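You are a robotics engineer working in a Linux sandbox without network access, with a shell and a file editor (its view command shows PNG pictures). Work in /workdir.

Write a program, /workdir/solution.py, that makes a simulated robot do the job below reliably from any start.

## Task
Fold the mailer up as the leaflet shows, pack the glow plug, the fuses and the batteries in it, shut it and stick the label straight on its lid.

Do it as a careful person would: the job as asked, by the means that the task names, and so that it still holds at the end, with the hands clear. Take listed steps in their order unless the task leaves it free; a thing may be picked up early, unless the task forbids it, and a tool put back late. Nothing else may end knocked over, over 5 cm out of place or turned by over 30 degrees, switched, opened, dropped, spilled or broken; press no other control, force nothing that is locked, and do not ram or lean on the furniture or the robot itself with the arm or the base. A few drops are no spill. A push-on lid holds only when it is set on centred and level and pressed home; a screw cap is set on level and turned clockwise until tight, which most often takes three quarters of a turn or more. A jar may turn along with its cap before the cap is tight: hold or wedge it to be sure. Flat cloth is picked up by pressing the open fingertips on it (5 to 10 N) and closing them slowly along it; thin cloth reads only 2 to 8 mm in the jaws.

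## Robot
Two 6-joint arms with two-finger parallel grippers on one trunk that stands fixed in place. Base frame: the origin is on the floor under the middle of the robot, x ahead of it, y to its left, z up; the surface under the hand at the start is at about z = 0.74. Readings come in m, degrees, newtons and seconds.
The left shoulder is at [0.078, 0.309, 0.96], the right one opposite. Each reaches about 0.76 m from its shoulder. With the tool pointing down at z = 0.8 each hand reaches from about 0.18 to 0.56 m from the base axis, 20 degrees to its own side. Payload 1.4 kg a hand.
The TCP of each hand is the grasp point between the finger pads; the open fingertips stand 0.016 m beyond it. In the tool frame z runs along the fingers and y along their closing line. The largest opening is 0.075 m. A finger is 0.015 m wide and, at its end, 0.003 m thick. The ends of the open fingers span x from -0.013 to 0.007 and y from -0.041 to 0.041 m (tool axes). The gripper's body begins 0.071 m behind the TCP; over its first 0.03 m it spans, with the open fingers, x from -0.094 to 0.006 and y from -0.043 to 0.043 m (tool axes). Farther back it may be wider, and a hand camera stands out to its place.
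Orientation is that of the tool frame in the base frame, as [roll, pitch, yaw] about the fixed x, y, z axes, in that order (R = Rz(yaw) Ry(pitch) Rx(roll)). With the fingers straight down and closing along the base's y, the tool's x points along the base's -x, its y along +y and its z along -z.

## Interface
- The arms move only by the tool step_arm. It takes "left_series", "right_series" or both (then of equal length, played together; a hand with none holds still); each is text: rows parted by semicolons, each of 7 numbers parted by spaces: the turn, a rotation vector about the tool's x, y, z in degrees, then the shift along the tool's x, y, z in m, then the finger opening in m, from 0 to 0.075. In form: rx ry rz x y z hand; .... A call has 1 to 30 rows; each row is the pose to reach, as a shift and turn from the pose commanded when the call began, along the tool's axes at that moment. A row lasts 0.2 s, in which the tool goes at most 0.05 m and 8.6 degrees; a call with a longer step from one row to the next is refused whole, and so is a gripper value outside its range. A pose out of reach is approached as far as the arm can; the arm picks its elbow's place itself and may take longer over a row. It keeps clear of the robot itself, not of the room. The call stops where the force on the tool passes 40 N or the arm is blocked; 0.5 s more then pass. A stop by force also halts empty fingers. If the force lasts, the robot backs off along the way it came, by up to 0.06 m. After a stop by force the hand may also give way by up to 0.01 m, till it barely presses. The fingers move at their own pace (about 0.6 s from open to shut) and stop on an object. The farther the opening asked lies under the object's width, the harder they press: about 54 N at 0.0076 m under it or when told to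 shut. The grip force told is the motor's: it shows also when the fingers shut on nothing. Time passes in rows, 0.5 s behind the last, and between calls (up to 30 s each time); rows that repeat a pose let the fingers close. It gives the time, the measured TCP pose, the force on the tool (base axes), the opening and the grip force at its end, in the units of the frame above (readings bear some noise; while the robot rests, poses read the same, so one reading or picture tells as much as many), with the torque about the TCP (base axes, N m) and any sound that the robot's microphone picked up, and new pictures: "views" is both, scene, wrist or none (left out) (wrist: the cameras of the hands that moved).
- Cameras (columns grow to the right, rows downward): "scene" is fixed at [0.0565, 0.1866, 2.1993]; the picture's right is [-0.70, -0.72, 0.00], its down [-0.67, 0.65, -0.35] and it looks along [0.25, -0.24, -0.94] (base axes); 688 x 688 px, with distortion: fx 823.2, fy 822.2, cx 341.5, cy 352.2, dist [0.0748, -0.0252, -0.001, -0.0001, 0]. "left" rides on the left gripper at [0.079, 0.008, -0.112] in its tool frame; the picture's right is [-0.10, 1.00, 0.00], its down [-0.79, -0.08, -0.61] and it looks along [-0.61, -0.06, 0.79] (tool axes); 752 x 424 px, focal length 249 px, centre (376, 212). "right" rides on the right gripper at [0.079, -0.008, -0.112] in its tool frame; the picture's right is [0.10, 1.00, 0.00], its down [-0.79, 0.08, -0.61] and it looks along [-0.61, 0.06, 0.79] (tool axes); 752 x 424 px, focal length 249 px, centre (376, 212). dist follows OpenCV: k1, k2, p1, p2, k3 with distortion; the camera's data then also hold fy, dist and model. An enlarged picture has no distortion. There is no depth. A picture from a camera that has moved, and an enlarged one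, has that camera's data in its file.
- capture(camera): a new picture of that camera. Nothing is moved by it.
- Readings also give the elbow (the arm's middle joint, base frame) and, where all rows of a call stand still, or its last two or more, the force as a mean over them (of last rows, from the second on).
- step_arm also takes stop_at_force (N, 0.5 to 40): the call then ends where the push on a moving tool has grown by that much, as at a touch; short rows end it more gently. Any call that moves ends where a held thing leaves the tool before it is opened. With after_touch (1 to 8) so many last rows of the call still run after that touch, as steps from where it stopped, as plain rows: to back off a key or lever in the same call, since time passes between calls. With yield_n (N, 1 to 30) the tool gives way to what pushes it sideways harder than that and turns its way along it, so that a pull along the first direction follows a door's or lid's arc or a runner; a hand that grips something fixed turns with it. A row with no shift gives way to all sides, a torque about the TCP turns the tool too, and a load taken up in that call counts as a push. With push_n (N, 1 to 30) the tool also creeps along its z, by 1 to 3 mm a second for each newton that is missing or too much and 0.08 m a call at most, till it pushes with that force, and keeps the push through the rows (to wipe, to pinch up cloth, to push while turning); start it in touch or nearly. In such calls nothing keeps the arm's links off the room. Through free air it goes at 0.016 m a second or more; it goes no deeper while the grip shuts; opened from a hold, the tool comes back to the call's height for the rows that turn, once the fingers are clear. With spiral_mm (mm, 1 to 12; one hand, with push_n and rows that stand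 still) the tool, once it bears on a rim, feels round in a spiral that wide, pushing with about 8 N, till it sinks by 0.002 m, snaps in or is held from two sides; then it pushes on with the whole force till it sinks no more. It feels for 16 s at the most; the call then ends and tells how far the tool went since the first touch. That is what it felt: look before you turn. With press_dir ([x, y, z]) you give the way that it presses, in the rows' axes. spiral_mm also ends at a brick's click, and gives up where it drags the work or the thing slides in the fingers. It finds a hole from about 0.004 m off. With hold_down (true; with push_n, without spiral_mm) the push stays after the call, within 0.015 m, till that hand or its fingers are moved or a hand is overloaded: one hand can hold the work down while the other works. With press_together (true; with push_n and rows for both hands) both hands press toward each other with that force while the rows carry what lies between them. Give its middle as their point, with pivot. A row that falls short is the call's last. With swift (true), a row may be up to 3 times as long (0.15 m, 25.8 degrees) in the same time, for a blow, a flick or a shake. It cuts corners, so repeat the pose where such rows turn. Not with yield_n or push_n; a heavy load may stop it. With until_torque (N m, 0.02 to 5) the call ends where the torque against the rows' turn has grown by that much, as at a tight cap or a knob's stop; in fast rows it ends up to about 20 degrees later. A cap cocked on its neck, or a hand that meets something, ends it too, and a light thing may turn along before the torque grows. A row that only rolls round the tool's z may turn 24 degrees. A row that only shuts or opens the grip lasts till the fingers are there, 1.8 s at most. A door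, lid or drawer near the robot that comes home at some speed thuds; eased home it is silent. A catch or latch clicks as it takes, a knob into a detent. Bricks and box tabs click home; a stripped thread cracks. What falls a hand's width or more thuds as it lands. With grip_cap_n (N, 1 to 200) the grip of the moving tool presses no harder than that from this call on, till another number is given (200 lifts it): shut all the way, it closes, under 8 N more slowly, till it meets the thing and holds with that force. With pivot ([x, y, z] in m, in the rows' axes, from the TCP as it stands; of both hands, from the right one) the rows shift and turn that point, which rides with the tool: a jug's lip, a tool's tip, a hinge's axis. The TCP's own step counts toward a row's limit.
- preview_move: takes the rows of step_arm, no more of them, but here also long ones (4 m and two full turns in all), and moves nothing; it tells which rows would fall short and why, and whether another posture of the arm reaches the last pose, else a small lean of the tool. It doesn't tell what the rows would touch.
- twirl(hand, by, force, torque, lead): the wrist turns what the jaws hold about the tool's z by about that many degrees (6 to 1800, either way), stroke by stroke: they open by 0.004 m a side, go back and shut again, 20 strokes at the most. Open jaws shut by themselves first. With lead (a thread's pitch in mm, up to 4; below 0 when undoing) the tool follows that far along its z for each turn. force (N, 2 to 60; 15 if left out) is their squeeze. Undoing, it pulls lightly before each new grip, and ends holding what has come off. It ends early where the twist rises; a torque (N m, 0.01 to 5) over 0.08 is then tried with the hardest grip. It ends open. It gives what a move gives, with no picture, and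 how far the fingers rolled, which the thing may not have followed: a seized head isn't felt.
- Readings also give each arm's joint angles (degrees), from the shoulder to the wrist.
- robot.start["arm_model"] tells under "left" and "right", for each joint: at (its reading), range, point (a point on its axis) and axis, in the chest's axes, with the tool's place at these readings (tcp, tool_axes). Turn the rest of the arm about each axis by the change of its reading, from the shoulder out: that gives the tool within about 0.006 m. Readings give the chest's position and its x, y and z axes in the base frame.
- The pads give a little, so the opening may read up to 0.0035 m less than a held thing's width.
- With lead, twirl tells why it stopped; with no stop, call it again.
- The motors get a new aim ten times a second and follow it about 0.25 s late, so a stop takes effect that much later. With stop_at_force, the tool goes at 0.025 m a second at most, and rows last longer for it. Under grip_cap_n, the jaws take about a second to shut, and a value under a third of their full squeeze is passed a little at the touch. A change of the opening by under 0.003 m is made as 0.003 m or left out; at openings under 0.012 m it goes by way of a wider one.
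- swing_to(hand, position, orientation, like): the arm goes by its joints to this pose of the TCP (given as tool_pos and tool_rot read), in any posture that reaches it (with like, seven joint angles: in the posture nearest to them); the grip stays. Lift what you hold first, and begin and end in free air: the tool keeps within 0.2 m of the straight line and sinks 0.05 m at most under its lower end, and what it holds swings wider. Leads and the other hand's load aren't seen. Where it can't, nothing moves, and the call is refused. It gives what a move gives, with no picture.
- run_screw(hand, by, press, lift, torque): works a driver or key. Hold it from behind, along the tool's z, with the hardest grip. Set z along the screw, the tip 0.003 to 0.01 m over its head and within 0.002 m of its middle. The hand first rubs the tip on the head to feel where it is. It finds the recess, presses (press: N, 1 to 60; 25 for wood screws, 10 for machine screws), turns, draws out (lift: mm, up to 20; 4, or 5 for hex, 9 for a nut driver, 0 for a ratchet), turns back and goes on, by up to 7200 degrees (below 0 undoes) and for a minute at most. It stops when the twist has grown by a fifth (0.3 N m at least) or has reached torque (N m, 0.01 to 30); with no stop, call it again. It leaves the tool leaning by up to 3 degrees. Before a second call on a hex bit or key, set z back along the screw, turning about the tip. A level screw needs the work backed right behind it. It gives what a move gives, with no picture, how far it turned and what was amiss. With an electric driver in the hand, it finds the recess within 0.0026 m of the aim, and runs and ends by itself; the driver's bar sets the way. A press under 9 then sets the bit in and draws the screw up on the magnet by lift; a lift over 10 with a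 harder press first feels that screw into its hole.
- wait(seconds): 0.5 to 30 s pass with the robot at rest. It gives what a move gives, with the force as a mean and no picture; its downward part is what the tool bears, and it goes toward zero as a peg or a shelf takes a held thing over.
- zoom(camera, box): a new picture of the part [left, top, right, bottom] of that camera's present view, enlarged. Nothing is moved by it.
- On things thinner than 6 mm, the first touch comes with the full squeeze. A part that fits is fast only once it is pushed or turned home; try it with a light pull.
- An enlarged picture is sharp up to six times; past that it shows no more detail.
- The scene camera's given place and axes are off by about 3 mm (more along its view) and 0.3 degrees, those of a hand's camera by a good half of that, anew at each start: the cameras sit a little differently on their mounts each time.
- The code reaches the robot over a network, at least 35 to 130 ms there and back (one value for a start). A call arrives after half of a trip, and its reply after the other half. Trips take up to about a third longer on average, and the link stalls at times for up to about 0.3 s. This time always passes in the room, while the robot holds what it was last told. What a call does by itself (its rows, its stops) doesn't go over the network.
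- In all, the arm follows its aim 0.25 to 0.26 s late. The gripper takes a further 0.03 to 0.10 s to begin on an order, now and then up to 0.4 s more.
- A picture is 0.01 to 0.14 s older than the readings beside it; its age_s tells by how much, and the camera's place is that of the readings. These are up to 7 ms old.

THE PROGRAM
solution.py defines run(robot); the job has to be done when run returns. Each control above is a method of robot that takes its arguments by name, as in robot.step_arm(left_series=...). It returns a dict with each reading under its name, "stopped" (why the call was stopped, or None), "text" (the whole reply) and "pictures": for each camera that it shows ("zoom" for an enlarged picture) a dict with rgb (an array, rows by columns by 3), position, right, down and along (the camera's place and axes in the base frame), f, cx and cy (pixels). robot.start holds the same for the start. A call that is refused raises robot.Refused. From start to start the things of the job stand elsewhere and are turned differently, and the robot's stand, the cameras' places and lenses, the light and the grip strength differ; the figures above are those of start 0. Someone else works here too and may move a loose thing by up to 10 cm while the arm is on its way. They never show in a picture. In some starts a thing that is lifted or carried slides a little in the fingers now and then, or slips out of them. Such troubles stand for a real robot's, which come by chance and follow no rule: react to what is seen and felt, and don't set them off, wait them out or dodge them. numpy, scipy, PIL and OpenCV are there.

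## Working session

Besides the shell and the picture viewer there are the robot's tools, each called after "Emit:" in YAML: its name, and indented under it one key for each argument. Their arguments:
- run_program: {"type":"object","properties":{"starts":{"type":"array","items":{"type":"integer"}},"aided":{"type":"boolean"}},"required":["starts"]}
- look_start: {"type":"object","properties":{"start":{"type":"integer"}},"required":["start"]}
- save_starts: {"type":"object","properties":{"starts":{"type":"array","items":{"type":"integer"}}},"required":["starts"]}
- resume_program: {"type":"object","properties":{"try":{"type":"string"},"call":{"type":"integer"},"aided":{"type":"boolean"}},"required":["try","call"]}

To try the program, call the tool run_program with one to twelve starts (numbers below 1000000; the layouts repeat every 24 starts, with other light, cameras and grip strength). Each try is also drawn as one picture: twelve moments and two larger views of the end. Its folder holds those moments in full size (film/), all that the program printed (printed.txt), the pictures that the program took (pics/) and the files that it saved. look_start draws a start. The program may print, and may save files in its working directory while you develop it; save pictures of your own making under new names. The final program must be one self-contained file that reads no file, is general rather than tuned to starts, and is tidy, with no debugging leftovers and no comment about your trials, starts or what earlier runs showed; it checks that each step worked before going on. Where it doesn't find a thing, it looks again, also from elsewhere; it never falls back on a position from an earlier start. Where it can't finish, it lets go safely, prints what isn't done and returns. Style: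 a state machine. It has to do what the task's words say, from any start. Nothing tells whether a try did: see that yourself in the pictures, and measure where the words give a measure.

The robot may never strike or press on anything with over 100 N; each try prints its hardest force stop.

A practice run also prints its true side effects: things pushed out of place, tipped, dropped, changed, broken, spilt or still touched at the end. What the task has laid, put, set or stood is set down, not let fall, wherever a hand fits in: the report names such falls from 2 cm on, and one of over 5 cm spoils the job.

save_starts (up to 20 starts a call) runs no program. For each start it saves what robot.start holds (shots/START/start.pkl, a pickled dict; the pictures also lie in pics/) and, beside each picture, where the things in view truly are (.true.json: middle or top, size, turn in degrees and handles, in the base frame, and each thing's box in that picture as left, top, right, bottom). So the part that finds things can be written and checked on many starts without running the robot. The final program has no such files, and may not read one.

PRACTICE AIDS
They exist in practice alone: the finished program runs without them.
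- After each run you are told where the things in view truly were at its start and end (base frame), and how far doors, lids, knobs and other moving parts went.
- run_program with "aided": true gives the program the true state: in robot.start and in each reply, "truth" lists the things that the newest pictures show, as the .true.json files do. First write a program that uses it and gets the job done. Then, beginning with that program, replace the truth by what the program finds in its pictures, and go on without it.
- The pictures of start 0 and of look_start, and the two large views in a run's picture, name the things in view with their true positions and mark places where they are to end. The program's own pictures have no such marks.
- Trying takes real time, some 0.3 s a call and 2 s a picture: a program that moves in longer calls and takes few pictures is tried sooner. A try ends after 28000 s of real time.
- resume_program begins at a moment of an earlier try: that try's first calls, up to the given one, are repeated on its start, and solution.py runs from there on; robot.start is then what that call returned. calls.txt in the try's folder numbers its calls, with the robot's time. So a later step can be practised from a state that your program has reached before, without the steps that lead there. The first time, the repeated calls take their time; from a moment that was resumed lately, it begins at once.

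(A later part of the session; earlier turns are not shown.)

```bash
cd /workdir && ls && wc -l src/*.py dev/*.py && cat dev/x4.py
```

```text
dev
pics
runs
shots
solution.py
src
start0
   119 src/00_geom.py
   252 src/10_arm.py
    99 src/20_model.py
   270 src/30_vision.py
   522 src/40_skills.py
   101 src/60_job.py
    17 dev/an3.py
    14 dev/an4.py
    38 dev/an6.py
    21 dev/chk.py
    30 dev/dry.py
    11 dev/e1.py
    15 dev/e2.py
    22 dev/e3.py
    10 dev/e4.py
    27 dev/e5.py
    24 dev/e6.py
    56 dev/e7.py
    55 dev/e8.py
    12 dev/k.py
   130 dev/lib.py
    12 dev/mk.py
    10 dev/mont.py
    23 dev/off.py
   142 dev/over.py
    14 dev/rect.py
    14 dev/replay.py
    10 dev/rmap.py
    16 dev/sheet.py
     8 dev/t1.py
     9 dev/t10.py
    15 dev/t11.py
    15 dev/t12.py
    19 dev/t13.py
    13 dev/t14.py
    13 dev/t15.py
    18 dev/t2.py
    34 dev/t3.py
    12 dev/t4.py
     9 dev/t5.py
    10 dev/t6.py
     8 dev/t7.py
     7 dev/t8.py
    11 dev/t9.py
   123 dev/vis.py
    11 dev/vt.py
    30 dev/x1.py
    28 dev/x2.py
    14 dev/x3.py
    16 dev/x4.py
     8 dev/x5.py
  2517 total
def grab(w,arm):
    T=on_front(w.angles,90+90*arm.side,40,25)
    w.approach(90,(arm,T));w.pinch(arm,T);w.rig.play(Path(arm).to(arm.true_pose(),-UP*14,rows=2));REP('grab',arm)
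def experiment(robot):
    w,name=begin(robot,Job);DEV.more=0
    steps=['liftedL','rolledL','seatedL','wingR','wingL','flap','tucked']
    todo=steps[steps.index(name)+1:]
    def cheat(): w.angles.update(true_angles())
    for s in todo:
        if s[:4]=='wing':
            sign=1 if s=='wingR' else -1;arm,holder=w.hands(sign);wing=SIDES[sign]+' wing'
            w.rig.play(w.route(arm,w.at(pose([sign*170,0,170],leaning(0,45,sign)))))
            grab(w,holder);w.fold(arm,wing_bend(w.angles,wing),168,None,None);w.unpinch(holder);cheat();assert w.angles[wing]>60
        if s=='flap': w.crease_flap(w.right,w.left,1)
        if s=='tucked': w.tuck(w.right,1)
        SNAP(150,w.at(pose([0,30,80]))[:3,3]);cheat();LOG('--',s,fmt(w.angles));SAVE(s)
```

```bash
cd /workdir && cat src/00_geom.py src/10_arm.py
```

```text
"""Folds a roll-end mailer, packs three cartons in it, shuts it and labels it.

Lengths are in millimetres, angles in degrees and forces in newtons; heights count from the table top.
The mailer's frame has its origin under the middle of the base, +y towards the lid and +x to the right.
A hand's pose is that of the middle of its fingertips, with the tool's axes.
"""
import re

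import cv2
import numpy as np
from scipy.ndimage import map_coordinates
from scipy.spatial.transform import Rotation

TABLE_Z = 740.0
UP = np.array([0.0, 0.0, 1.0])
HANDS = ('left', 'right')


class Trouble(Exception):
    """A step did not go as it should."""


# ---------------------------------------------------------------- geometry

def sin(a):
    return np.sin(np.radians(a))


def cos(a):
    return np.cos(np.radians(a))


def wrap(a, period=360):
    return (a + period / 2) % period - period / 2


def unit(v):
    return np.asarray(v, float) / np.linalg.norm(v)


def heading(a):
    return np.array([cos(a), sin(a), 0.0])


def bearing(v):
    return np.degrees(np.arctan2(v[1], v[0]))


def turn(v):
    """Rotation matrix of a rotation vector."""
    return cv2.Rodrigues(np.radians(np.asarray(v, float)))[0]


def turn_of(R):
    return np.degrees(Rotation.from_matrix(R).as_rotvec())


def pose(p=(0, 0, 0), R=None):
    T = np.eye(4)
    T[:3, 3] = p
    if R is not None:
        T[:3, :3] = R
    return T


def flat_pose(x, y, yaw):
    return pose([x, y, 0], turn(UP * yaw))


def inv(T):
    return pose(-T[:3, :3].T @ T[:3, 3], T[:3, :3].T)


def apply(T, X):
    return np.asarray(X, float) @ T[:3, :3].T + T[:3, 3]


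def shifted(T, v):
    return pose(T[:3, 3] + v, T[:3, :3])


def blend(A, B, t):
    return pose(A[:3, 3] + (B[:3, 3] - A[:3, 3]) * t, A[:3, :3] @ turn(turn_of(A[:3, :3].T @ B[:3, :3]) * t))


def gap(A, B):
    """Distance and angle between two poses."""
    return np.linalg.norm(A[:3, 3] - B[:3, 3]), np.linalg.norm(turn_of(A[:3, :3].T @ B[:3, :3]))


def rigid(axes):
    u, _, v = np.linalg.svd(np.array(axes, float).T)
    return u @ v


def attitude(camera, *leans):
    """Fingers down and the camera at a bearing; then the hand's top leans, by (bearing, angle) in turn."""
    R = np.column_stack([heading(camera), heading(camera - 90), -UP])
    for towards, angle in leans:
        R = turn(heading(towards + 90) * angle) @ R
    return R


def rectangle(x0, x1, y0, y1):
    return np.array([(x0, y0), (x1, y0), (x1, y1), (x0, y1)], float)


def outside(outline, X):
    """How far points lie outside a convex, anticlockwise outline (negative: inside)."""
    edge = np.roll(outline, -1, 0) - outline
    normal = np.c_[edge[:, 1], -edge[:, 0]] / np.linalg.norm(edge, axis=1)[:, None]
    return (X[..., :2] @ normal.T - (outline * normal).sum(1)).max(-1)


def slope(f, x, h=0.05):
    """Jacobian by differences."""
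    y = f(x)
    return np.array([(f(x + h * e) - y) / h for e in np.eye(len(x))]).T


# ---------------------------------------------------------------- arms

JOINTS = [0, 1, 3, 4, 5, 6]
TIP = pose([1, 0, 16])                                            # the fingertips, seen from the TCP
SERVO_GIVE = np.degrees(1 / np.array([80, 80, 80, 13, 13, 10.0]))   # degrees per N m
GEAR_GIVE = np.array([0.08, 0.065, 0.065, 0.2, 0.2, 0.2])         # the part that the readings miss
FRICTION = np.array([0.45, 1.1, 0.85, 0.65, 0.65, 0.65])          # how far a joint trails its command
SAG = np.array([0, -0.14, -0.03, 0, 0, 0])
NO_FORCE = np.zeros(3)


def finger_points(opening=0.0):
    """Points on the two fingers, in the hand's frame."""
    points = []
    for z in np.arange(0, -72, -1.5):
        back = np.interp(z, [-71, -51, 0], [-96, -56, -6])
        thick = np.interp(z, [-76, -26, -16, 0], [25, 8, 6, 3])
        points += [(x, s * (opening / 2 + t), z) for x in np.linspace(back, 6, 5) for t in (0, thick) for s in (1, -1)]
    return np.array(points)


SHUT_FINGERS = finger_points()
HAND_POINTS = np.vstack([
    SHUT_FINGERS[::7],
    [(x, y, z) for x in np.linspace(-95, 5, 8) for y in np.linspace(-46, 46, 7) for z in (-87, -106)],      # body
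    [(30 * cos(a) - 45, 30 * sin(a), -z) for a in range(0, 360, 45) for z in range(120, 241, 20)],         # motor
    [(x, y, z) for x in range(0, 101, 20) for y in (-22, 0, 22) for z in (-124, -150)]])                   # camera


def standing(R, x, y, z=0.0, opening=0.0):
    """The pose in which the lowest point of the fingers is at height z."""
    return pose([x, y, z - (finger_points(opening)[:20] @ R[2]).min()], R)


class Arm:
    """Kinematics of one arm, what it was last told, and where it truly is."""

    def __init__(self, name, start):
        model = start['arm_model'][name]
        chest = np.array(start['chest position']) * 1000 - UP * TABLE_Z
        self.name = name
        self.side = 1 if name == 'left' else -1
        self.zero = np.array(model['at'])[JOINTS]
        self.low, self.high = np.array(model['range'])[JOINTS].T
        self.points = np.array(model['point'])[JOINTS] * 1000 + chest
        self.axes = np.array([unit(a) for a in np.array(model['axis'])[JOINTS]])
        self.end = pose(np.array(model['tcp']) * 1000 + chest, rigid(model['tool_axes'])) @ TIP
        self.offset = np.zeros(6)       # true joint angles less their readings
        self.trim = np.zeros(6)         # added to the command to take out what is left of the friction
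        self.sense = np.zeros(6)        # the way each joint last moved
        self.force = NO_FORCE
        self.read(start)
        self.opening = self.width
        self.resign()

    def read(self, reply):
        R = Rotation.from_euler('xyz', reply[self.name + '_tool_rot'], degrees=True).as_matrix()
        self.reading = pose(np.array(reply[self.name + '_tool_pos']) * 1000 - UP * TABLE_Z, R) @ TIP
        self.angles = self.solve(self.reading, np.array(reply[self.name + '_joint angles'])[JOINTS])[0]
        self.width = reply[self.name + '_gripper_width'] * 1000
        self.felt = np.array(reply[self.name + '_contact_force'])

    def resign(self):
        """After a stop the robot holds the pose that it reads."""
        self.command, self.force, self.trim = self.reading, NO_FORCE, np.zeros(6)
        self.aim = self.angles + self.offset

    def forward(self, q, jacobian=False):
        T, points, axes = np.eye(4), [], []
        for point, axis, angle in zip(self.points, self.axes, q - self.zero):
            points.append(apply(T, point))
            axes.append(T[:3, :3] @ axis)
            R = turn(axis * angle)
            T = T @ pose(point - R @ point, R)
        T = T @ self.end
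        if not jacobian:
            return T
        return T, np.vstack([np.radians(np.cross(axes, T[:3, 3] - points).T), np.transpose(axes)])

    def solve(self, T, q):
        """Joint angles for a pose, from a guess, and by how much they miss it."""
        weight = np.array([1, 1, 1, 3, 3, 3.0])
        for _ in range(40):
            F, J = self.forward(q, True)
            error = np.r_[T[:3, 3] - F[:3, 3], turn_of(T[:3, :3] @ F[:3, :3].T)] * weight
            if np.abs(error).max() < 0.02:
                break
            J = J * weight[:, None]
            step = J.T @ np.linalg.solve(J @ J.T + 0.03 * np.eye(6), error)
            last, q = q, np.clip(q + step * min(1, 25 / np.abs(step).max()), self.low, self.high)
            if np.abs(q - last).max() < 1e-3:
                break
        return q, np.linalg.norm(error)

    def posture(self, T):
        """Joint angles for a pose anywhere, or None if it is out of reach."""
        swing = bearing(T[:3, 3] - self.points[0])
        roll = wrap(swing + 180 - bearing(T[:3, 0]))
        q, miss = self.solve(T, np.array([-self.side * swing, 45, 75, 50, 90, -self.side * np.clip(roll, -110, 110)]))
        return q if miss < 1 and (q > self.low + 2).all() and (q < self.high - 2).all() else None

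    def torques(self, q, force):
        return np.degrees(self.forward(q, True)[1][:3].T @ force) / 1000

    def true_pose(self, offset=None):
        offset = self.offset if offset is None else offset
        return self.forward(self.angles + offset - GEAR_GIVE * self.torques(self.angles, self.force))

    def order(self, q, force):
        """The pose to command so that the joints come to q while the fingertips push with this force."""
        self.sense = np.clip(self.sense + (q - self.aim) / 0.05, -1, 1)
        self.trim = self.trim * np.exp(-np.abs(q - self.aim).max() / 20)
        self.aim, self.force = q, force
        lead = FRICTION * self.sense + SAG + self.trim + (SERVO_GIVE + GEAR_GIVE) * self.torques(q, force)
        return self.forward(np.clip(q - self.offset + lead, self.low, self.high))


class Path:
    """Rows of one hand: joint angles, the force to push with and the opening."""

    def __init__(self, arm):
        self.arm, self.rows = arm, []
        self.q, self.force, self.opening = arm.aim, arm.force, arm.opening

    @property
    def pose(self):
        return self.arm.forward(self.q)

    def add(self, q, force):
        self.q, self.force = q, force
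        self.rows.append((q, force, self.opening))

    def to(self, T, force=NO_FORCE, step=30, rows=1):
        """In a straight line."""
        A, before = self.pose, self.force
        distance, angle = gap(A, T)
        n = int(max(rows, np.ceil(distance / step), np.ceil(angle / 7)))
        for t in np.arange(1, n + 1) / n:
            q, miss = self.arm.solve(blend(A, T, t), self.q)
            if miss > 12:
                raise Trouble('the %s hand cannot reach its place' % self.arm.name)
            self.add(q, before + (force - before) * t)
        return self

    def by(self, v, **options):
        return self.to(shifted(self.pose, v), **options)

    def swing(self, T):
        """By the joints, through free air."""
        start, goal = self.q, self.arm.posture(T)
        if goal is None:
            raise Trouble('the %s hand cannot reach its place' % self.arm.name)
        distance, angle = gap(self.pose, T)
        n = int(max(1, np.ceil(distance / 38), np.ceil(angle / 7), np.ceil(np.abs(goal - start).max() / 9)))
        for t in np.arange(1, n + 1) / n:
            self.add(start + (goal - start) * t, NO_FORCE)
        return self

    def grip(self, opening):
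        self.opening = opening
        return self

    def dwell(self, rows=1):
        for _ in range(rows):
            self.add(self.q, self.force)
        return self


class Rig:
    """The robot: plays paths and takes pictures."""

    def __init__(self, robot):
        self.robot = robot
        self.arms = {name: Arm(name, robot.start) for name in HANDS}
        self.clicks = 0

    def take(self, reply):
        for arm in self.arms.values():
            if arm.name + '_tool_pos' in reply:
                arm.read(reply)
        self.clicks += str(reply.get('heard')).count('click')
        return reply

    def play(self, *paths, loaded=False, **options):
        """Plays the paths together. Raises Trouble if the robot stops on the way or, when loaded, loses its load."""
        n = max(len(p.rows) for p in paths)
        arms = [p.dwell(n - len(p.rows)).arm for p in paths]
        rows = [[(p.arm.order(*p.rows[i][:2]), p.rows[i][2]) for p in paths] for i in range(n)]
        while rows:
            rows = self.short_steps(arms, rows)
            chunk = rows[:30]
            series = {arm.name + '_series': '; '.join(self.row_text(arm, *row[k]) for row in chunk)
                      for k, arm in enumerate(arms)}
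            stopped = self.take(self.robot.step_arm(**series, **options))['stopped']
            if stopped and 'left the tool' in stopped and not loaded:
                rows = rows[int(re.search(r'\d+', stopped).group()):] or rows[-1:]
                for arm in arms:
                    arm.command = arm.reading
                continue
            for arm, (T, opening) in zip(arms, chunk[-1]):
                arm.command, arm.opening = T, opening
            if stopped:
                for arm in arms:
                    arm.resign()
                raise Trouble(stopped)
            rows = rows[30:]

    @staticmethod
    def short_steps(arms, rows):
        """The same rows, with more between those that lie too far apart."""
        steps, last = [], [arm.command for arm in arms]
        for row in rows:
            parts = max(int(max(d / 44, a / 8)) + 1 for d, a in map(gap, last, [T for T, _ in row]))
            for t in np.arange(1, parts + 1) / parts:
                steps.append([(blend(A, B, t), opening) for A, (B, opening) in zip(last, row)])
            last = [T for T, _ in row]
        return steps

    @staticmethod
    def row_text(arm, T, opening):
        D = TIP @ inv(arm.command) @ T @ inv(TIP)
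        return ' '.join('%.5f' % v for v in np.r_[turn_of(D[:3, :3]), D[:3, 3] / 1000, opening / 1000])

    def swing_to(self, arm, T):
        """Moves a hand to a pose by the robot's own means, which also tells what it is commanded to."""
        tool = T @ inv(TIP)
        self.take(self.robot.swing_to(
            hand=arm.name, position=((tool[:3, 3] + UP * TABLE_Z) / 1000).tolist(),
            orientation=Rotation.from_matrix(tool[:3, :3]).as_euler('xyz', degrees=True).tolist(),
            like=np.insert(arm.posture(T), 2, 0).tolist()))
        arm.resign()
        arm.command = T

    def settle(self, arm, T, within=1.5, tries=3):
        """Brings a free hand that is near a pose onto it."""
        for _ in range(tries):
            if gap(arm.true_pose(), T)[0] <= within:
                break
            goal = arm.solve(T, arm.aim)[0]
            lag = arm.aim - (arm.angles + arm.offset)
            arm.trim = np.clip(arm.trim + 0.8 * lag, -1.5, 1.5)
            path = Path(arm)
            path.add(goal, NO_FORCE)
            self.play(path)

    def wait(self, seconds):
        self.take(self.robot.wait(seconds=seconds))

    def picture(self, camera):
        return Picture(self.take(self.robot.capture(camera=camera))['pictures'][camera], camera)
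```

```bash
cd /workdir && cat src/20_model.py src/30_vision.py
```

```text
# ---------------------------------------------------------------- the mailer's shape

HALF = 1.4      # half the thickness of the card


def quarter(x, y, r, first):
    return [(x + r * cos(a), y + r * sin(a)) for a in first + np.linspace(0, 90, 5)]


def cut_pattern():
    """For each panel: its parent, a point on its crease, the way away from the crease, and its outline."""
    flap = [(-77.7, 224.3), (77.7, 224.3)] + quarter(55.7, 255, 22, 0) + quarter(-55.7, 255, 22, 90)
    ear = [(90, 60), (138.5, 60), (142.5, 64), (142.5, 97), (118, 111), (90, 113)]
    wing = [(82, 117), (95, 120.3), (105, 127.3), (115, 139), (131.5, 163.5), (131.5, 201), (82, 218)]
    inner = [(158, -54), (214.7, -51), (214.7, 51), (158, 54)]
    panels = {'base': (None, (0, 0), (0, 1), rectangle(-93.2, 93.2, -56.6, 56.6)),
              'front': ('base', (0, -56.6), (0, -1), rectangle(-90, 90, -114.8, -56.6)),
              'back': ('base', (0, 56.6), (0, 1), rectangle(-90, 90, 56.6, 114.8)),
              'lid': ('back', (0, 114.8), (0, 1), rectangle(-82, 82, 114.8, 224.3)),
              'flap': ('lid', (0, 224.3), (0, 1), flap)}
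    for s, side in ((1, 'right '), (-1, 'left ')):
        def mirrored(outline, t=1):
            return (np.array(outline) * (s, t))[::s * t]
        panels[side + 'front ear'] = ('front', (s * 90, 0), (s, 0), mirrored(ear, -1))
        panels[side + 'back ear'] = ('back', (s * 90, 0), (s, 0), mirrored(ear))
        panels[side + 'outer'] = ('base', (s * 93.2, 0), (s, 0), mirrored(rectangle(93.2, 151.2, -58.2, 58.2)))
        panels[side + 'top'] = (side + 'outer', (s * 151.2, 0), (s, 0), mirrored(rectangle(151.2, 158, -55, 55)))
        panels[side + 'inner'] = (side + 'top', (s * 158, 0), (s, 0), mirrored(inner))
        panels[side + 'wing'] = ('lid', (s * 82, 0), (s, 0), mirrored(wing))
    return ({n: p[0] for n, p in panels.items()}, {n: np.r_[p[1], 0.0] for n, p in panels.items()},
            {n: np.r_[p[2], 0.0] for n, p in panels.items()}, {n: np.array(p[3], float) for n, p in panels.items()})


PARENT, CREASE, AWAY, OUTLINE = cut_pattern()
PANELS = list(PARENT)
SLOTS = [rectangle(x - 2.2, x + 2.2, y - 12, y + 12) for x in (-86.2, 86.2) for y in (-30, 30)]


def panel_frames(angles):
    """Where each panel's flat coordinates lie in the mailer's frame at these crease angles."""
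    frames = {'base': pose(UP * HALF)}
    for name in PANELS[1:]:
        away = AWAY[name]
        R = turn(np.array([away[1], -away[0], 0]) * angles[name])
        frames[name] = frames[PARENT[name]] @ pose(CREASE[name] - R @ CREASE[name], R)
    return frames


def edge_samples(spacing=4):
    """Points along all cut edges and creases: panel number, place, tangent, outward normal, is a crease."""
    samples = []
    loops = [(name, OUTLINE[name], 1) for name in PANELS] + [('base', slot, -1) for slot in SLOTS]
    for name, outline, sign in loops:
        joined = [other for other in PANELS if PARENT[other] == name or PARENT[name] == other]
        for a, b in zip(outline, np.roll(outline, -1, 0)):
            along = unit(b - a)
            out = sign * np.array([along[1], -along[0]])
            n = max(1, int(np.linalg.norm(b - a) / spacing))
            for p in a + np.outer((np.arange(n) + 0.5) / n, b - a):
                notch = name == 'front' and abs(p[0]) < 12 and p[1] < -114
                tab = name.endswith('inner') and abs(p[0]) > 214 and 18 < abs(p[1]) < 42
                beyond = [other for other in joined if outside(OUTLINE[other], p + out / 2) < 0]
                if not notch and beyond in ([], [PARENT[name]]):
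                    samples.append([PANELS.index(name), *(p + out * 3 * tab), 0, *along, 0, *out, 0, len(beyond)])
    samples = np.array(samples)
    return samples[:, 0].astype(int), samples[:, 1:4], samples[:, 4:7], samples[:, 7:10], samples[:, 10] > 0


EDGE_PANEL, EDGE_POINT, EDGE_TANGENT, EDGE_OUT, EDGE_IS_CREASE = edge_samples()


def card_met(frames, eye, X, skip=None):
    """For rays from the eye through points X: how far along (1 at X) each first meets card, and which panel."""
    depth, which = np.full(len(X), np.inf), np.full(len(X), -1)
    for i, name in enumerate(PANELS):
        back = inv(frames[name])
        origin = apply(back, eye)
        rays = apply(back, X) - origin
        t = (np.sign(origin[2]) * HALF - origin[2]) / np.where(abs(rays[:, 2]) < 1e-9, 1e-9, rays[:, 2])
        spot = origin + t[:, None] * rays
        met = (t > 0) & (t < depth) & (outside(OUTLINE[name], spot) < 0)
        if name == 'base':
            met &= outside(SLOTS[-1], abs(spot)) > 0
        if skip is not None:
            met &= skip != i
        depth[met], which[met] = t[met], i
    return depth, which



def card_distance(angles, X):
    """How near points in the mailer's frame come to the card."""
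    nearest = np.inf
    for name, F in panel_frames(angles).items():
        Y = apply(inv(F), X)
        Y = Y[abs(Y[:, 2]) < 40]
        nearest = min(nearest, np.hypot(np.maximum(outside(OUTLINE[name], Y), 0), Y[:, 2]).min(initial=40))
    return nearest

# ---------------------------------------------------------------- pictures

class Picture:
    """One picture with its camera's data, and the colour measures that tell card from the rest."""

    def __init__(self, data, camera):
        self.camera = camera
        self.rgb = np.asarray(data['rgb'])
        self.size = np.array(self.rgb.shape[1::-1])
        self.focal = np.array([data['f'], data.get('fy', data['f'])])
        self.centre = np.array([data['cx'], data['cy']]) - 0.5
        self.distortion = data.get('dist')
        self.pose = pose(np.array(data['position']) * 1000 - UP * TABLE_Z,
                         rigid([data['right'], data['down'], data['along']]))
        self.log = np.log(cv2.GaussianBlur(self.rgb.astype(np.float32), (0, 0), 0.8) + 10)
        self.light = self.log.mean(2)
        self.warmth = self.log[..., 0] - self.log[..., 2]
        counts, edges = np.histogram(self.warmth[self.light > 4.2], np.arange(-0.4, 0.4, 0.02))
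        self.card_warmth = edges[counts.argmax()] + 0.25
        self.dark = 3.8 if camera == 'scene' else np.median(self.light[300:380, 320:430]) + 0.35

    def pixels(self, X, C):
        """Where points appear to a camera whose pose, in the points' frame, is C."""
        Y = (X - C[:3, 3]) @ C[:3, :3]
        x = Y[..., :2] / np.maximum(Y[..., 2:], 1)
        if self.distortion is not None:
            k1, k2, p1, p2, k3 = self.distortion
            r, a, b = np.minimum((x * x).sum(-1, keepdims=True), 1), x[..., :1], x[..., 1:]
            x = x * (1 + k1 * r + k2 * r ** 2 + k3 * r ** 3) + np.concatenate(
                [2 * p1 * a * b + p2 * (r + 2 * a * a), p1 * (r + 2 * b * b) + 2 * p2 * a * b], -1)
        return x * self.focal + self.centre

    def is_card(self):
        green = (self.log[..., 0] - self.log[..., 1]) / np.maximum(self.warmth, 0.01)
        return (self.warmth > self.card_warmth) & (self.warmth < self.card_warmth + 0.75) & (green < 0.6) & (self.light > 3.8)

    def shows(self, U, border=3):
        return ((U > border) & (U < self.size - 1 - border)).all(-1)

    @staticmethod
    def sample(layer, U):
        return map_coordinates(layer, [U[..., 1], U[..., 0]], order=1, mode='nearest')


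def edge_places(angles, chosen, faces):
    """Edge samples in the mailer's frame, on the given faces of the card, and their panels' axes."""
    frames = panel_frames(angles)
    F = np.array([frames[name] for name in PANELS])[EDGE_PANEL[chosen]]
    local = EDGE_POINT[chosen] + np.outer(faces, UP * HALF)
    return np.einsum('nij,nj->ni', F[:, :3, :3], local) + F[:, :3, 3], F[:, :3, :3]


def edges_in_view(picture, C, angles):
    """The edge samples a camera sees: number, face, pixel, outward normal, and whether no card lies behind."""
    eye, frames = C[:3, 3], panel_frames(angles)
    X, R = edge_places(angles, slice(None), np.zeros(len(EDGE_PANEL)))
    distance = np.linalg.norm(eye - X, axis=1)
    facing = ((eye - X) * R[:, :, 2]).sum(1) / distance
    faces = np.sign(facing)
    X = X + faces[:, None] * HALF * R[:, :, 2]
    U = picture.pixels(X, C)
    along = picture.pixels(X + np.einsum('nij,nj->ni', R, EDGE_TANGENT), C) - U
    out = picture.pixels(X + np.einsum('nij,nj->ni', R, EDGE_OUT), C) - U
    length = np.linalg.norm(along, axis=1) + 1e-9
    N = np.c_[along[:, 1], -along[:, 0]] / length[:, None]
    N *= np.sign((N * out).sum(1))[:, None]
    folded = np.array([abs(angles.get(name, 0)) > 35 for name in PANELS])[EDGE_PANEL]
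    seen = np.flatnonzero(((X - eye) @ C[:3, 2] > 25) & picture.shows(U) & (abs(facing) > 0.08)
                          & (length * distance > 0.25 * picture.focal[0]) & (folded | ~EDGE_IS_CREASE))
    seen = seen[(1 - card_met(frames, eye, X[seen], EDGE_PANEL[seen])[0]) * distance[seen] < 1.5]
    beyond = X[seen] + (N[seen] @ C[:3, :2].T) * (3.5 + distance[seen, None] / picture.focal[0])
    return seen, faces[seen], U[seen], N[seen], card_met(frames, eye, beyond)[1] < 0


def edge_candidates(picture, U, N, rim, reach):
    """Along each normal: where edges lie, how strong they are, and whether a hand hides the place."""
    s = np.arange(-reach - 1.5, reach + 1.6, 0.5)
    line = U[:, None] + s[None, :, None] * N[:, None]
    warmth, light = picture.sample(picture.warmth, line), picture.sample(picture.light, line)
    card = (warmth > picture.card_warmth) & (light > 3.4)
    rim_step = (warmth[:, :-4] - warmth[:, 4:]) * card[:, :-4]
    inner_step = 2 * abs(light[:, :-4] - light[:, 4:]) * card[:, :-4]
    step = np.where(rim[:, None], rim_step, inner_step)
    before, middle, after = step[:, :-2], step[:, 1:-1], step[:, 2:]
    peak = (middle >= before) & (middle > after) & (middle > 0.12)
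    place = s[3:-3] + 0.25 * (before - after) / np.minimum(before - 2 * middle + after, -1e-6)
    hidden = ((light < picture.dark) & ~card)[:, abs(s) < 4].any(1)
    return np.where(peak, place, 0), peak * np.minimum(middle / 0.25, 1), hidden


class View:
    """A picture and the pose that its camera is thought to have in the mailer's frame."""

    def __init__(self, picture, C):
        self.picture, self.C = picture, C
        self.pivot = np.zeros(3) if picture.camera == 'scene' else C[:3, 3] + 150 * C[:3, 2]

    def nudged(self, x):
        R = turn(x[3:6])
        return pose(self.pivot + R @ (self.C[:3, 3] - self.pivot) + x[:3], R @ self.C[:3, :3])

    def nudge_to(self, C):
        D = C @ inv(self.C)
        return np.r_[apply(D, self.pivot) - self.pivot, turn_of(D[:3, :3])]


class EdgeFit:
    """Fits the cameras' poses in the mailer's frame, and the loose creases' angles, to the edges in pictures."""

    def __init__(self, views, spread, angles, loose, nudges, reaches):
        self.views, self.first_angles, self.loose, self.n = views, angles, list(loose), len(spread)
        self.x = np.r_[nudges, np.zeros(len(loose))]
        self.prior = np.diag(np.r_[np.zeros(self.n), [1 / loose[name] ** 2 for name in self.loose]])
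        self.prior[:self.n, :self.n] = np.linalg.inv(spread)
        for reach in reaches:
            self.improve(reach)
        self.angles = self.angles_at(self.x[self.n:])
        self.merit = self.matched - self.missed - self.x @ self.prior @ self.x

    def angles_at(self, changes):
        return {**self.first_angles, **{name: self.first_angles[name] + c for name, c in zip(self.loose, changes)}}

    def evidence(self, number, reach):
        """For the edges in one view: their Jacobian, which are rims, and what the picture has near them."""
        view, columns = self.views[number], np.r_[6 * number:6 * number + 6, self.n:len(self.x)]
        x = self.x[columns]
        edges = edges_in_view(view.picture, view.nudged(x), self.angles_at(x[6:]))
        seen, faces, U, N, rim = [part[edges[-1] | (reach <= 12)] for part in edges]

        def offsets(x):
            X = edge_places(self.angles_at(x[6:]), seen, faces)[0]
            return ((view.picture.pixels(X, view.nudged(x)) - U) * N).sum(1)

        J = np.zeros((len(seen), len(self.x)))
        J[:, columns] = slope(offsets, x)
        return (J, rim, *edge_candidates(view.picture, U, N, rim, reach), U, np.full(len(U), number))

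    def improve(self, reach):
        parts = zip(*[self.evidence(number, reach) for number in range(len(self.views))])
        J, rim, place, strength, hidden, U, number = map(np.concatenate, parts)
        change, each = np.zeros(len(self.x)), np.arange(len(J))
        for scale in reach * np.array([0.7, 0.5, 0.4, 0.3, 0.3]):
            score = strength / (1 + ((place - (J @ change)[:, None]) / scale) ** 2) ** 2
            best = score.argmax(1)
            weight = score[each, best] * np.where(rim, 1, 0.5) / (4 * scale ** 2 + 1)
            H = J.T @ (J * weight[:, None]) + self.prior
            change = np.linalg.solve(H, J.T @ (weight * place[each, best]) - self.prior @ self.x)
        self.x = self.x + change
        self.covariance = np.linalg.inv(H)
        good = (strength[each, best] > 0) & (abs(place[each, best] - J @ change) < 1.5)
        self.matched, self.missed = int(good.sum()), int((~good & ~hidden & rim).sum())
        self.marks = U, good, rim, hidden, number


# ---------------------------------------------------------------- what is known

UNSURE = 10     # a crease's doubt from which on any angle is tried for it


class Tracker:
    """A Kalman filter on the arms' joint offsets, the cameras' mounts and the mailer's place; and its creases."""

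    OFFSETS = {'left': slice(0, 6), 'right': slice(9, 15)}
    MOUNTS = {'left': slice(6, 9), 'right': slice(15, 18)}
    SCENE, PLACE = slice(18, 24), slice(24, 27)
    UNMODELLED = np.array([1.0, 1.0, 1.0, 0.25, 0.25, 0.25])
    SURPRISE = np.diag(([1.0] * 6 + [0] * 3) * 2 + [0] * 6 + [6, 6, 2]) ** 2

    def __init__(self, rig):
        self.rig = rig
        self.x = np.zeros(27)
        arm = [1.2, 1.2, 1.5, 2.0, 2.0, 2.0, 1.0, 1.0, 1.0]
        self.P = np.diag(arm + arm + [3, 3, 5, 0.3, 0.3, 0.3] + [100, 100, 30]) ** 2
        self.angles = {name: 0.0 for name in PANELS[1:]}
        self.doubt = {name: 0.0 for name in PANELS[1:]}
        self.postures = {name: arm.angles for name, arm in rig.arms.items()}

    @property
    def M(self):
        return flat_pose(*self.x[self.PLACE])

    def place(self, x, y, yaw, shift=10, twist=3):
        """The mailer is now about here."""
        self.x[self.PLACE] = x, y, yaw
        self.P[self.PLACE, :] = self.P[:, self.PLACE] = 0
        self.disturb(shift, twist)

    def disturb(self, shift, twist):
        self.P[self.PLACE, self.PLACE] += np.diag([shift, shift, twist]) ** 2

    def camera(self, picture, x=None):
        """The true pose of the camera that has just taken this picture."""
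        x = self.x if x is None else x
        if picture.camera == 'scene':
            error = x[self.SCENE]
            return picture.pose @ pose(error[:3], turn(error[3:]))
        arm = self.rig.arms[picture.camera]
        mount = inv(arm.forward(arm.angles)) @ picture.pose
        return arm.true_pose(x[self.OFFSETS[arm.name]]) @ mount @ pose(x[self.MOUNTS[arm.name]])

    def search(self, picture, middle, span, twist):
        """The place (x, y, yaw) within these bounds at which the mailer's shape covers the most card."""
        C = self.camera(picture)
        frames = panel_frames(self.angles)
        X, R = edge_places(self.angles, slice(None, None, 5), np.zeros(len(EDGE_PANEL[::5])))
        out = np.einsum('nij,nj->ni', R, EDGE_OUT[::5])
        bare = card_met(frames, apply(inv(self.M), C[:3, 3]), X + 12 * out)[1] < 0
        points = np.vstack([X - 12 * out, (X + 12 * out)[bare]])
        weights = np.r_[np.ones(len(X)), -np.ones(bare.sum())]
        card = np.where(picture.is_card(), 1, -0.4).astype(np.float32)

        def best(middle, span, twist, step):
            blur = 0.4 * step * picture.focal[0] / np.linalg.norm(C[:3, 3] - [*middle[:2], 0])
            layer = cv2.copyMakeBorder(cv2.GaussianBlur(card, (0, 0), blur), 1, 1, 1, 1, cv2.BORDER_CONSTANT, 0)
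            steps = np.arange(-span, span + 1, step)
            places = np.array([(middle[0] + x, middle[1] + y, 0) for x in steps for y in steps])
            found = []
            for yaw in middle[2] + np.arange(-twist, twist + 1, step / 2):
                U = picture.pixels(places[:, None] + points @ turn(UP * yaw).T, C)
                U = np.clip(U + 1.5, 0, picture.size + 1).astype(int)
                scores = layer[U[..., 1], U[..., 0]] @ weights
                found.append((scores.max(), *places[scores.argmax(), :2], yaw))
            return sorted(found, reverse=True)

        return max(best(rough[1:], 18, 9, 6)[0] for rough in best(middle, span, twist, 20)[:5])[1:]

    def expect(self, angles, doubt):
        """These creases have been bent, to about these angles."""
        self.angles.update(angles)
        self.doubt.update({name: max(doubt, self.doubt[name]) for name in angles})

    def observe(self, *pictures):
        """Fits the mailer to pictures just taken, and tells whether it was there."""
        for name in [picture.camera for picture in pictures if picture.camera in HANDS]:
            now, joints = self.rig.arms[name].angles, self.OFFSETS[name]
            moved, self.postures[name] = abs(now - self.postures[name]), now
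            self.P[joints, joints] += np.diag(np.minimum(0.1 + 0.012 * moved + 0.008 * moved.max(), 0.9) ** 2)

        def relative(picture, x):
            return inv(flat_pose(*x[self.PLACE])) @ self.camera(picture, x)

        views = [View(picture, relative(picture, self.x)) for picture in pictures]
        J = slope(lambda x: np.concatenate([view.nudge_to(relative(view.picture, x)) for view in views]), self.x)
        loose = {name: doubt for name, doubt in self.doubt.items() if doubt > 1.5}
        guesses = []
        for P, reaches, odds in ((self.P, [12], 15), (self.P + self.SURPRISE, [30, 20, 12], 0), (self.P + self.SURPRISE, [12], 0)):
            spread = J @ P @ J.T + np.diag(np.tile(self.UNMODELLED, len(views)) ** 2)
            fit = EdgeFit(views, spread, self.angles, loose, np.zeros(len(J)), reaches + [8, 5, 3, 3])
            guesses.append((fit.merit + odds, fit, P, spread))
        _, fit, P, spread = max(guesses, key=lambda guess: guess[0])
        self.why = [round(g[0]) for g in guesses]
        for name in [name for name in loose if loose[name] >= UNSURE]:
            for angle in np.arange(0, 111, 10):
                if abs(angle - fit.angles[name]) > 5:
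                    other = EdgeFit(views, spread, {**fit.angles, name: angle}, loose, fit.x[:fit.n], [8, 8, 5, 3, 3])
                    fit = other if other.merit > fit.merit + 8 else fit
        self.last_fit = fit
        if fit.matched < 50 or fit.missed > 0.6 * fit.matched:
            return False
        gain = P @ J.T @ np.linalg.inv(spread)
        self.x = self.x + gain @ fit.x[:fit.n]
        self.P = P - gain @ (spread - fit.covariance[:fit.n, :fit.n]) @ gain.T
        self.angles.update(fit.angles)
        for name, variance in zip(loose, fit.covariance.diagonal()[fit.n:]):
            self.doubt[name] = min(loose[name], 3 * variance ** 0.5 + 0.2 * loose[name])
        for name, arm in self.rig.arms.items():
            change = self.x[self.OFFSETS[name]] - arm.offset
            arm.offset, arm.aim = arm.offset + change, arm.aim + change
        return True
```

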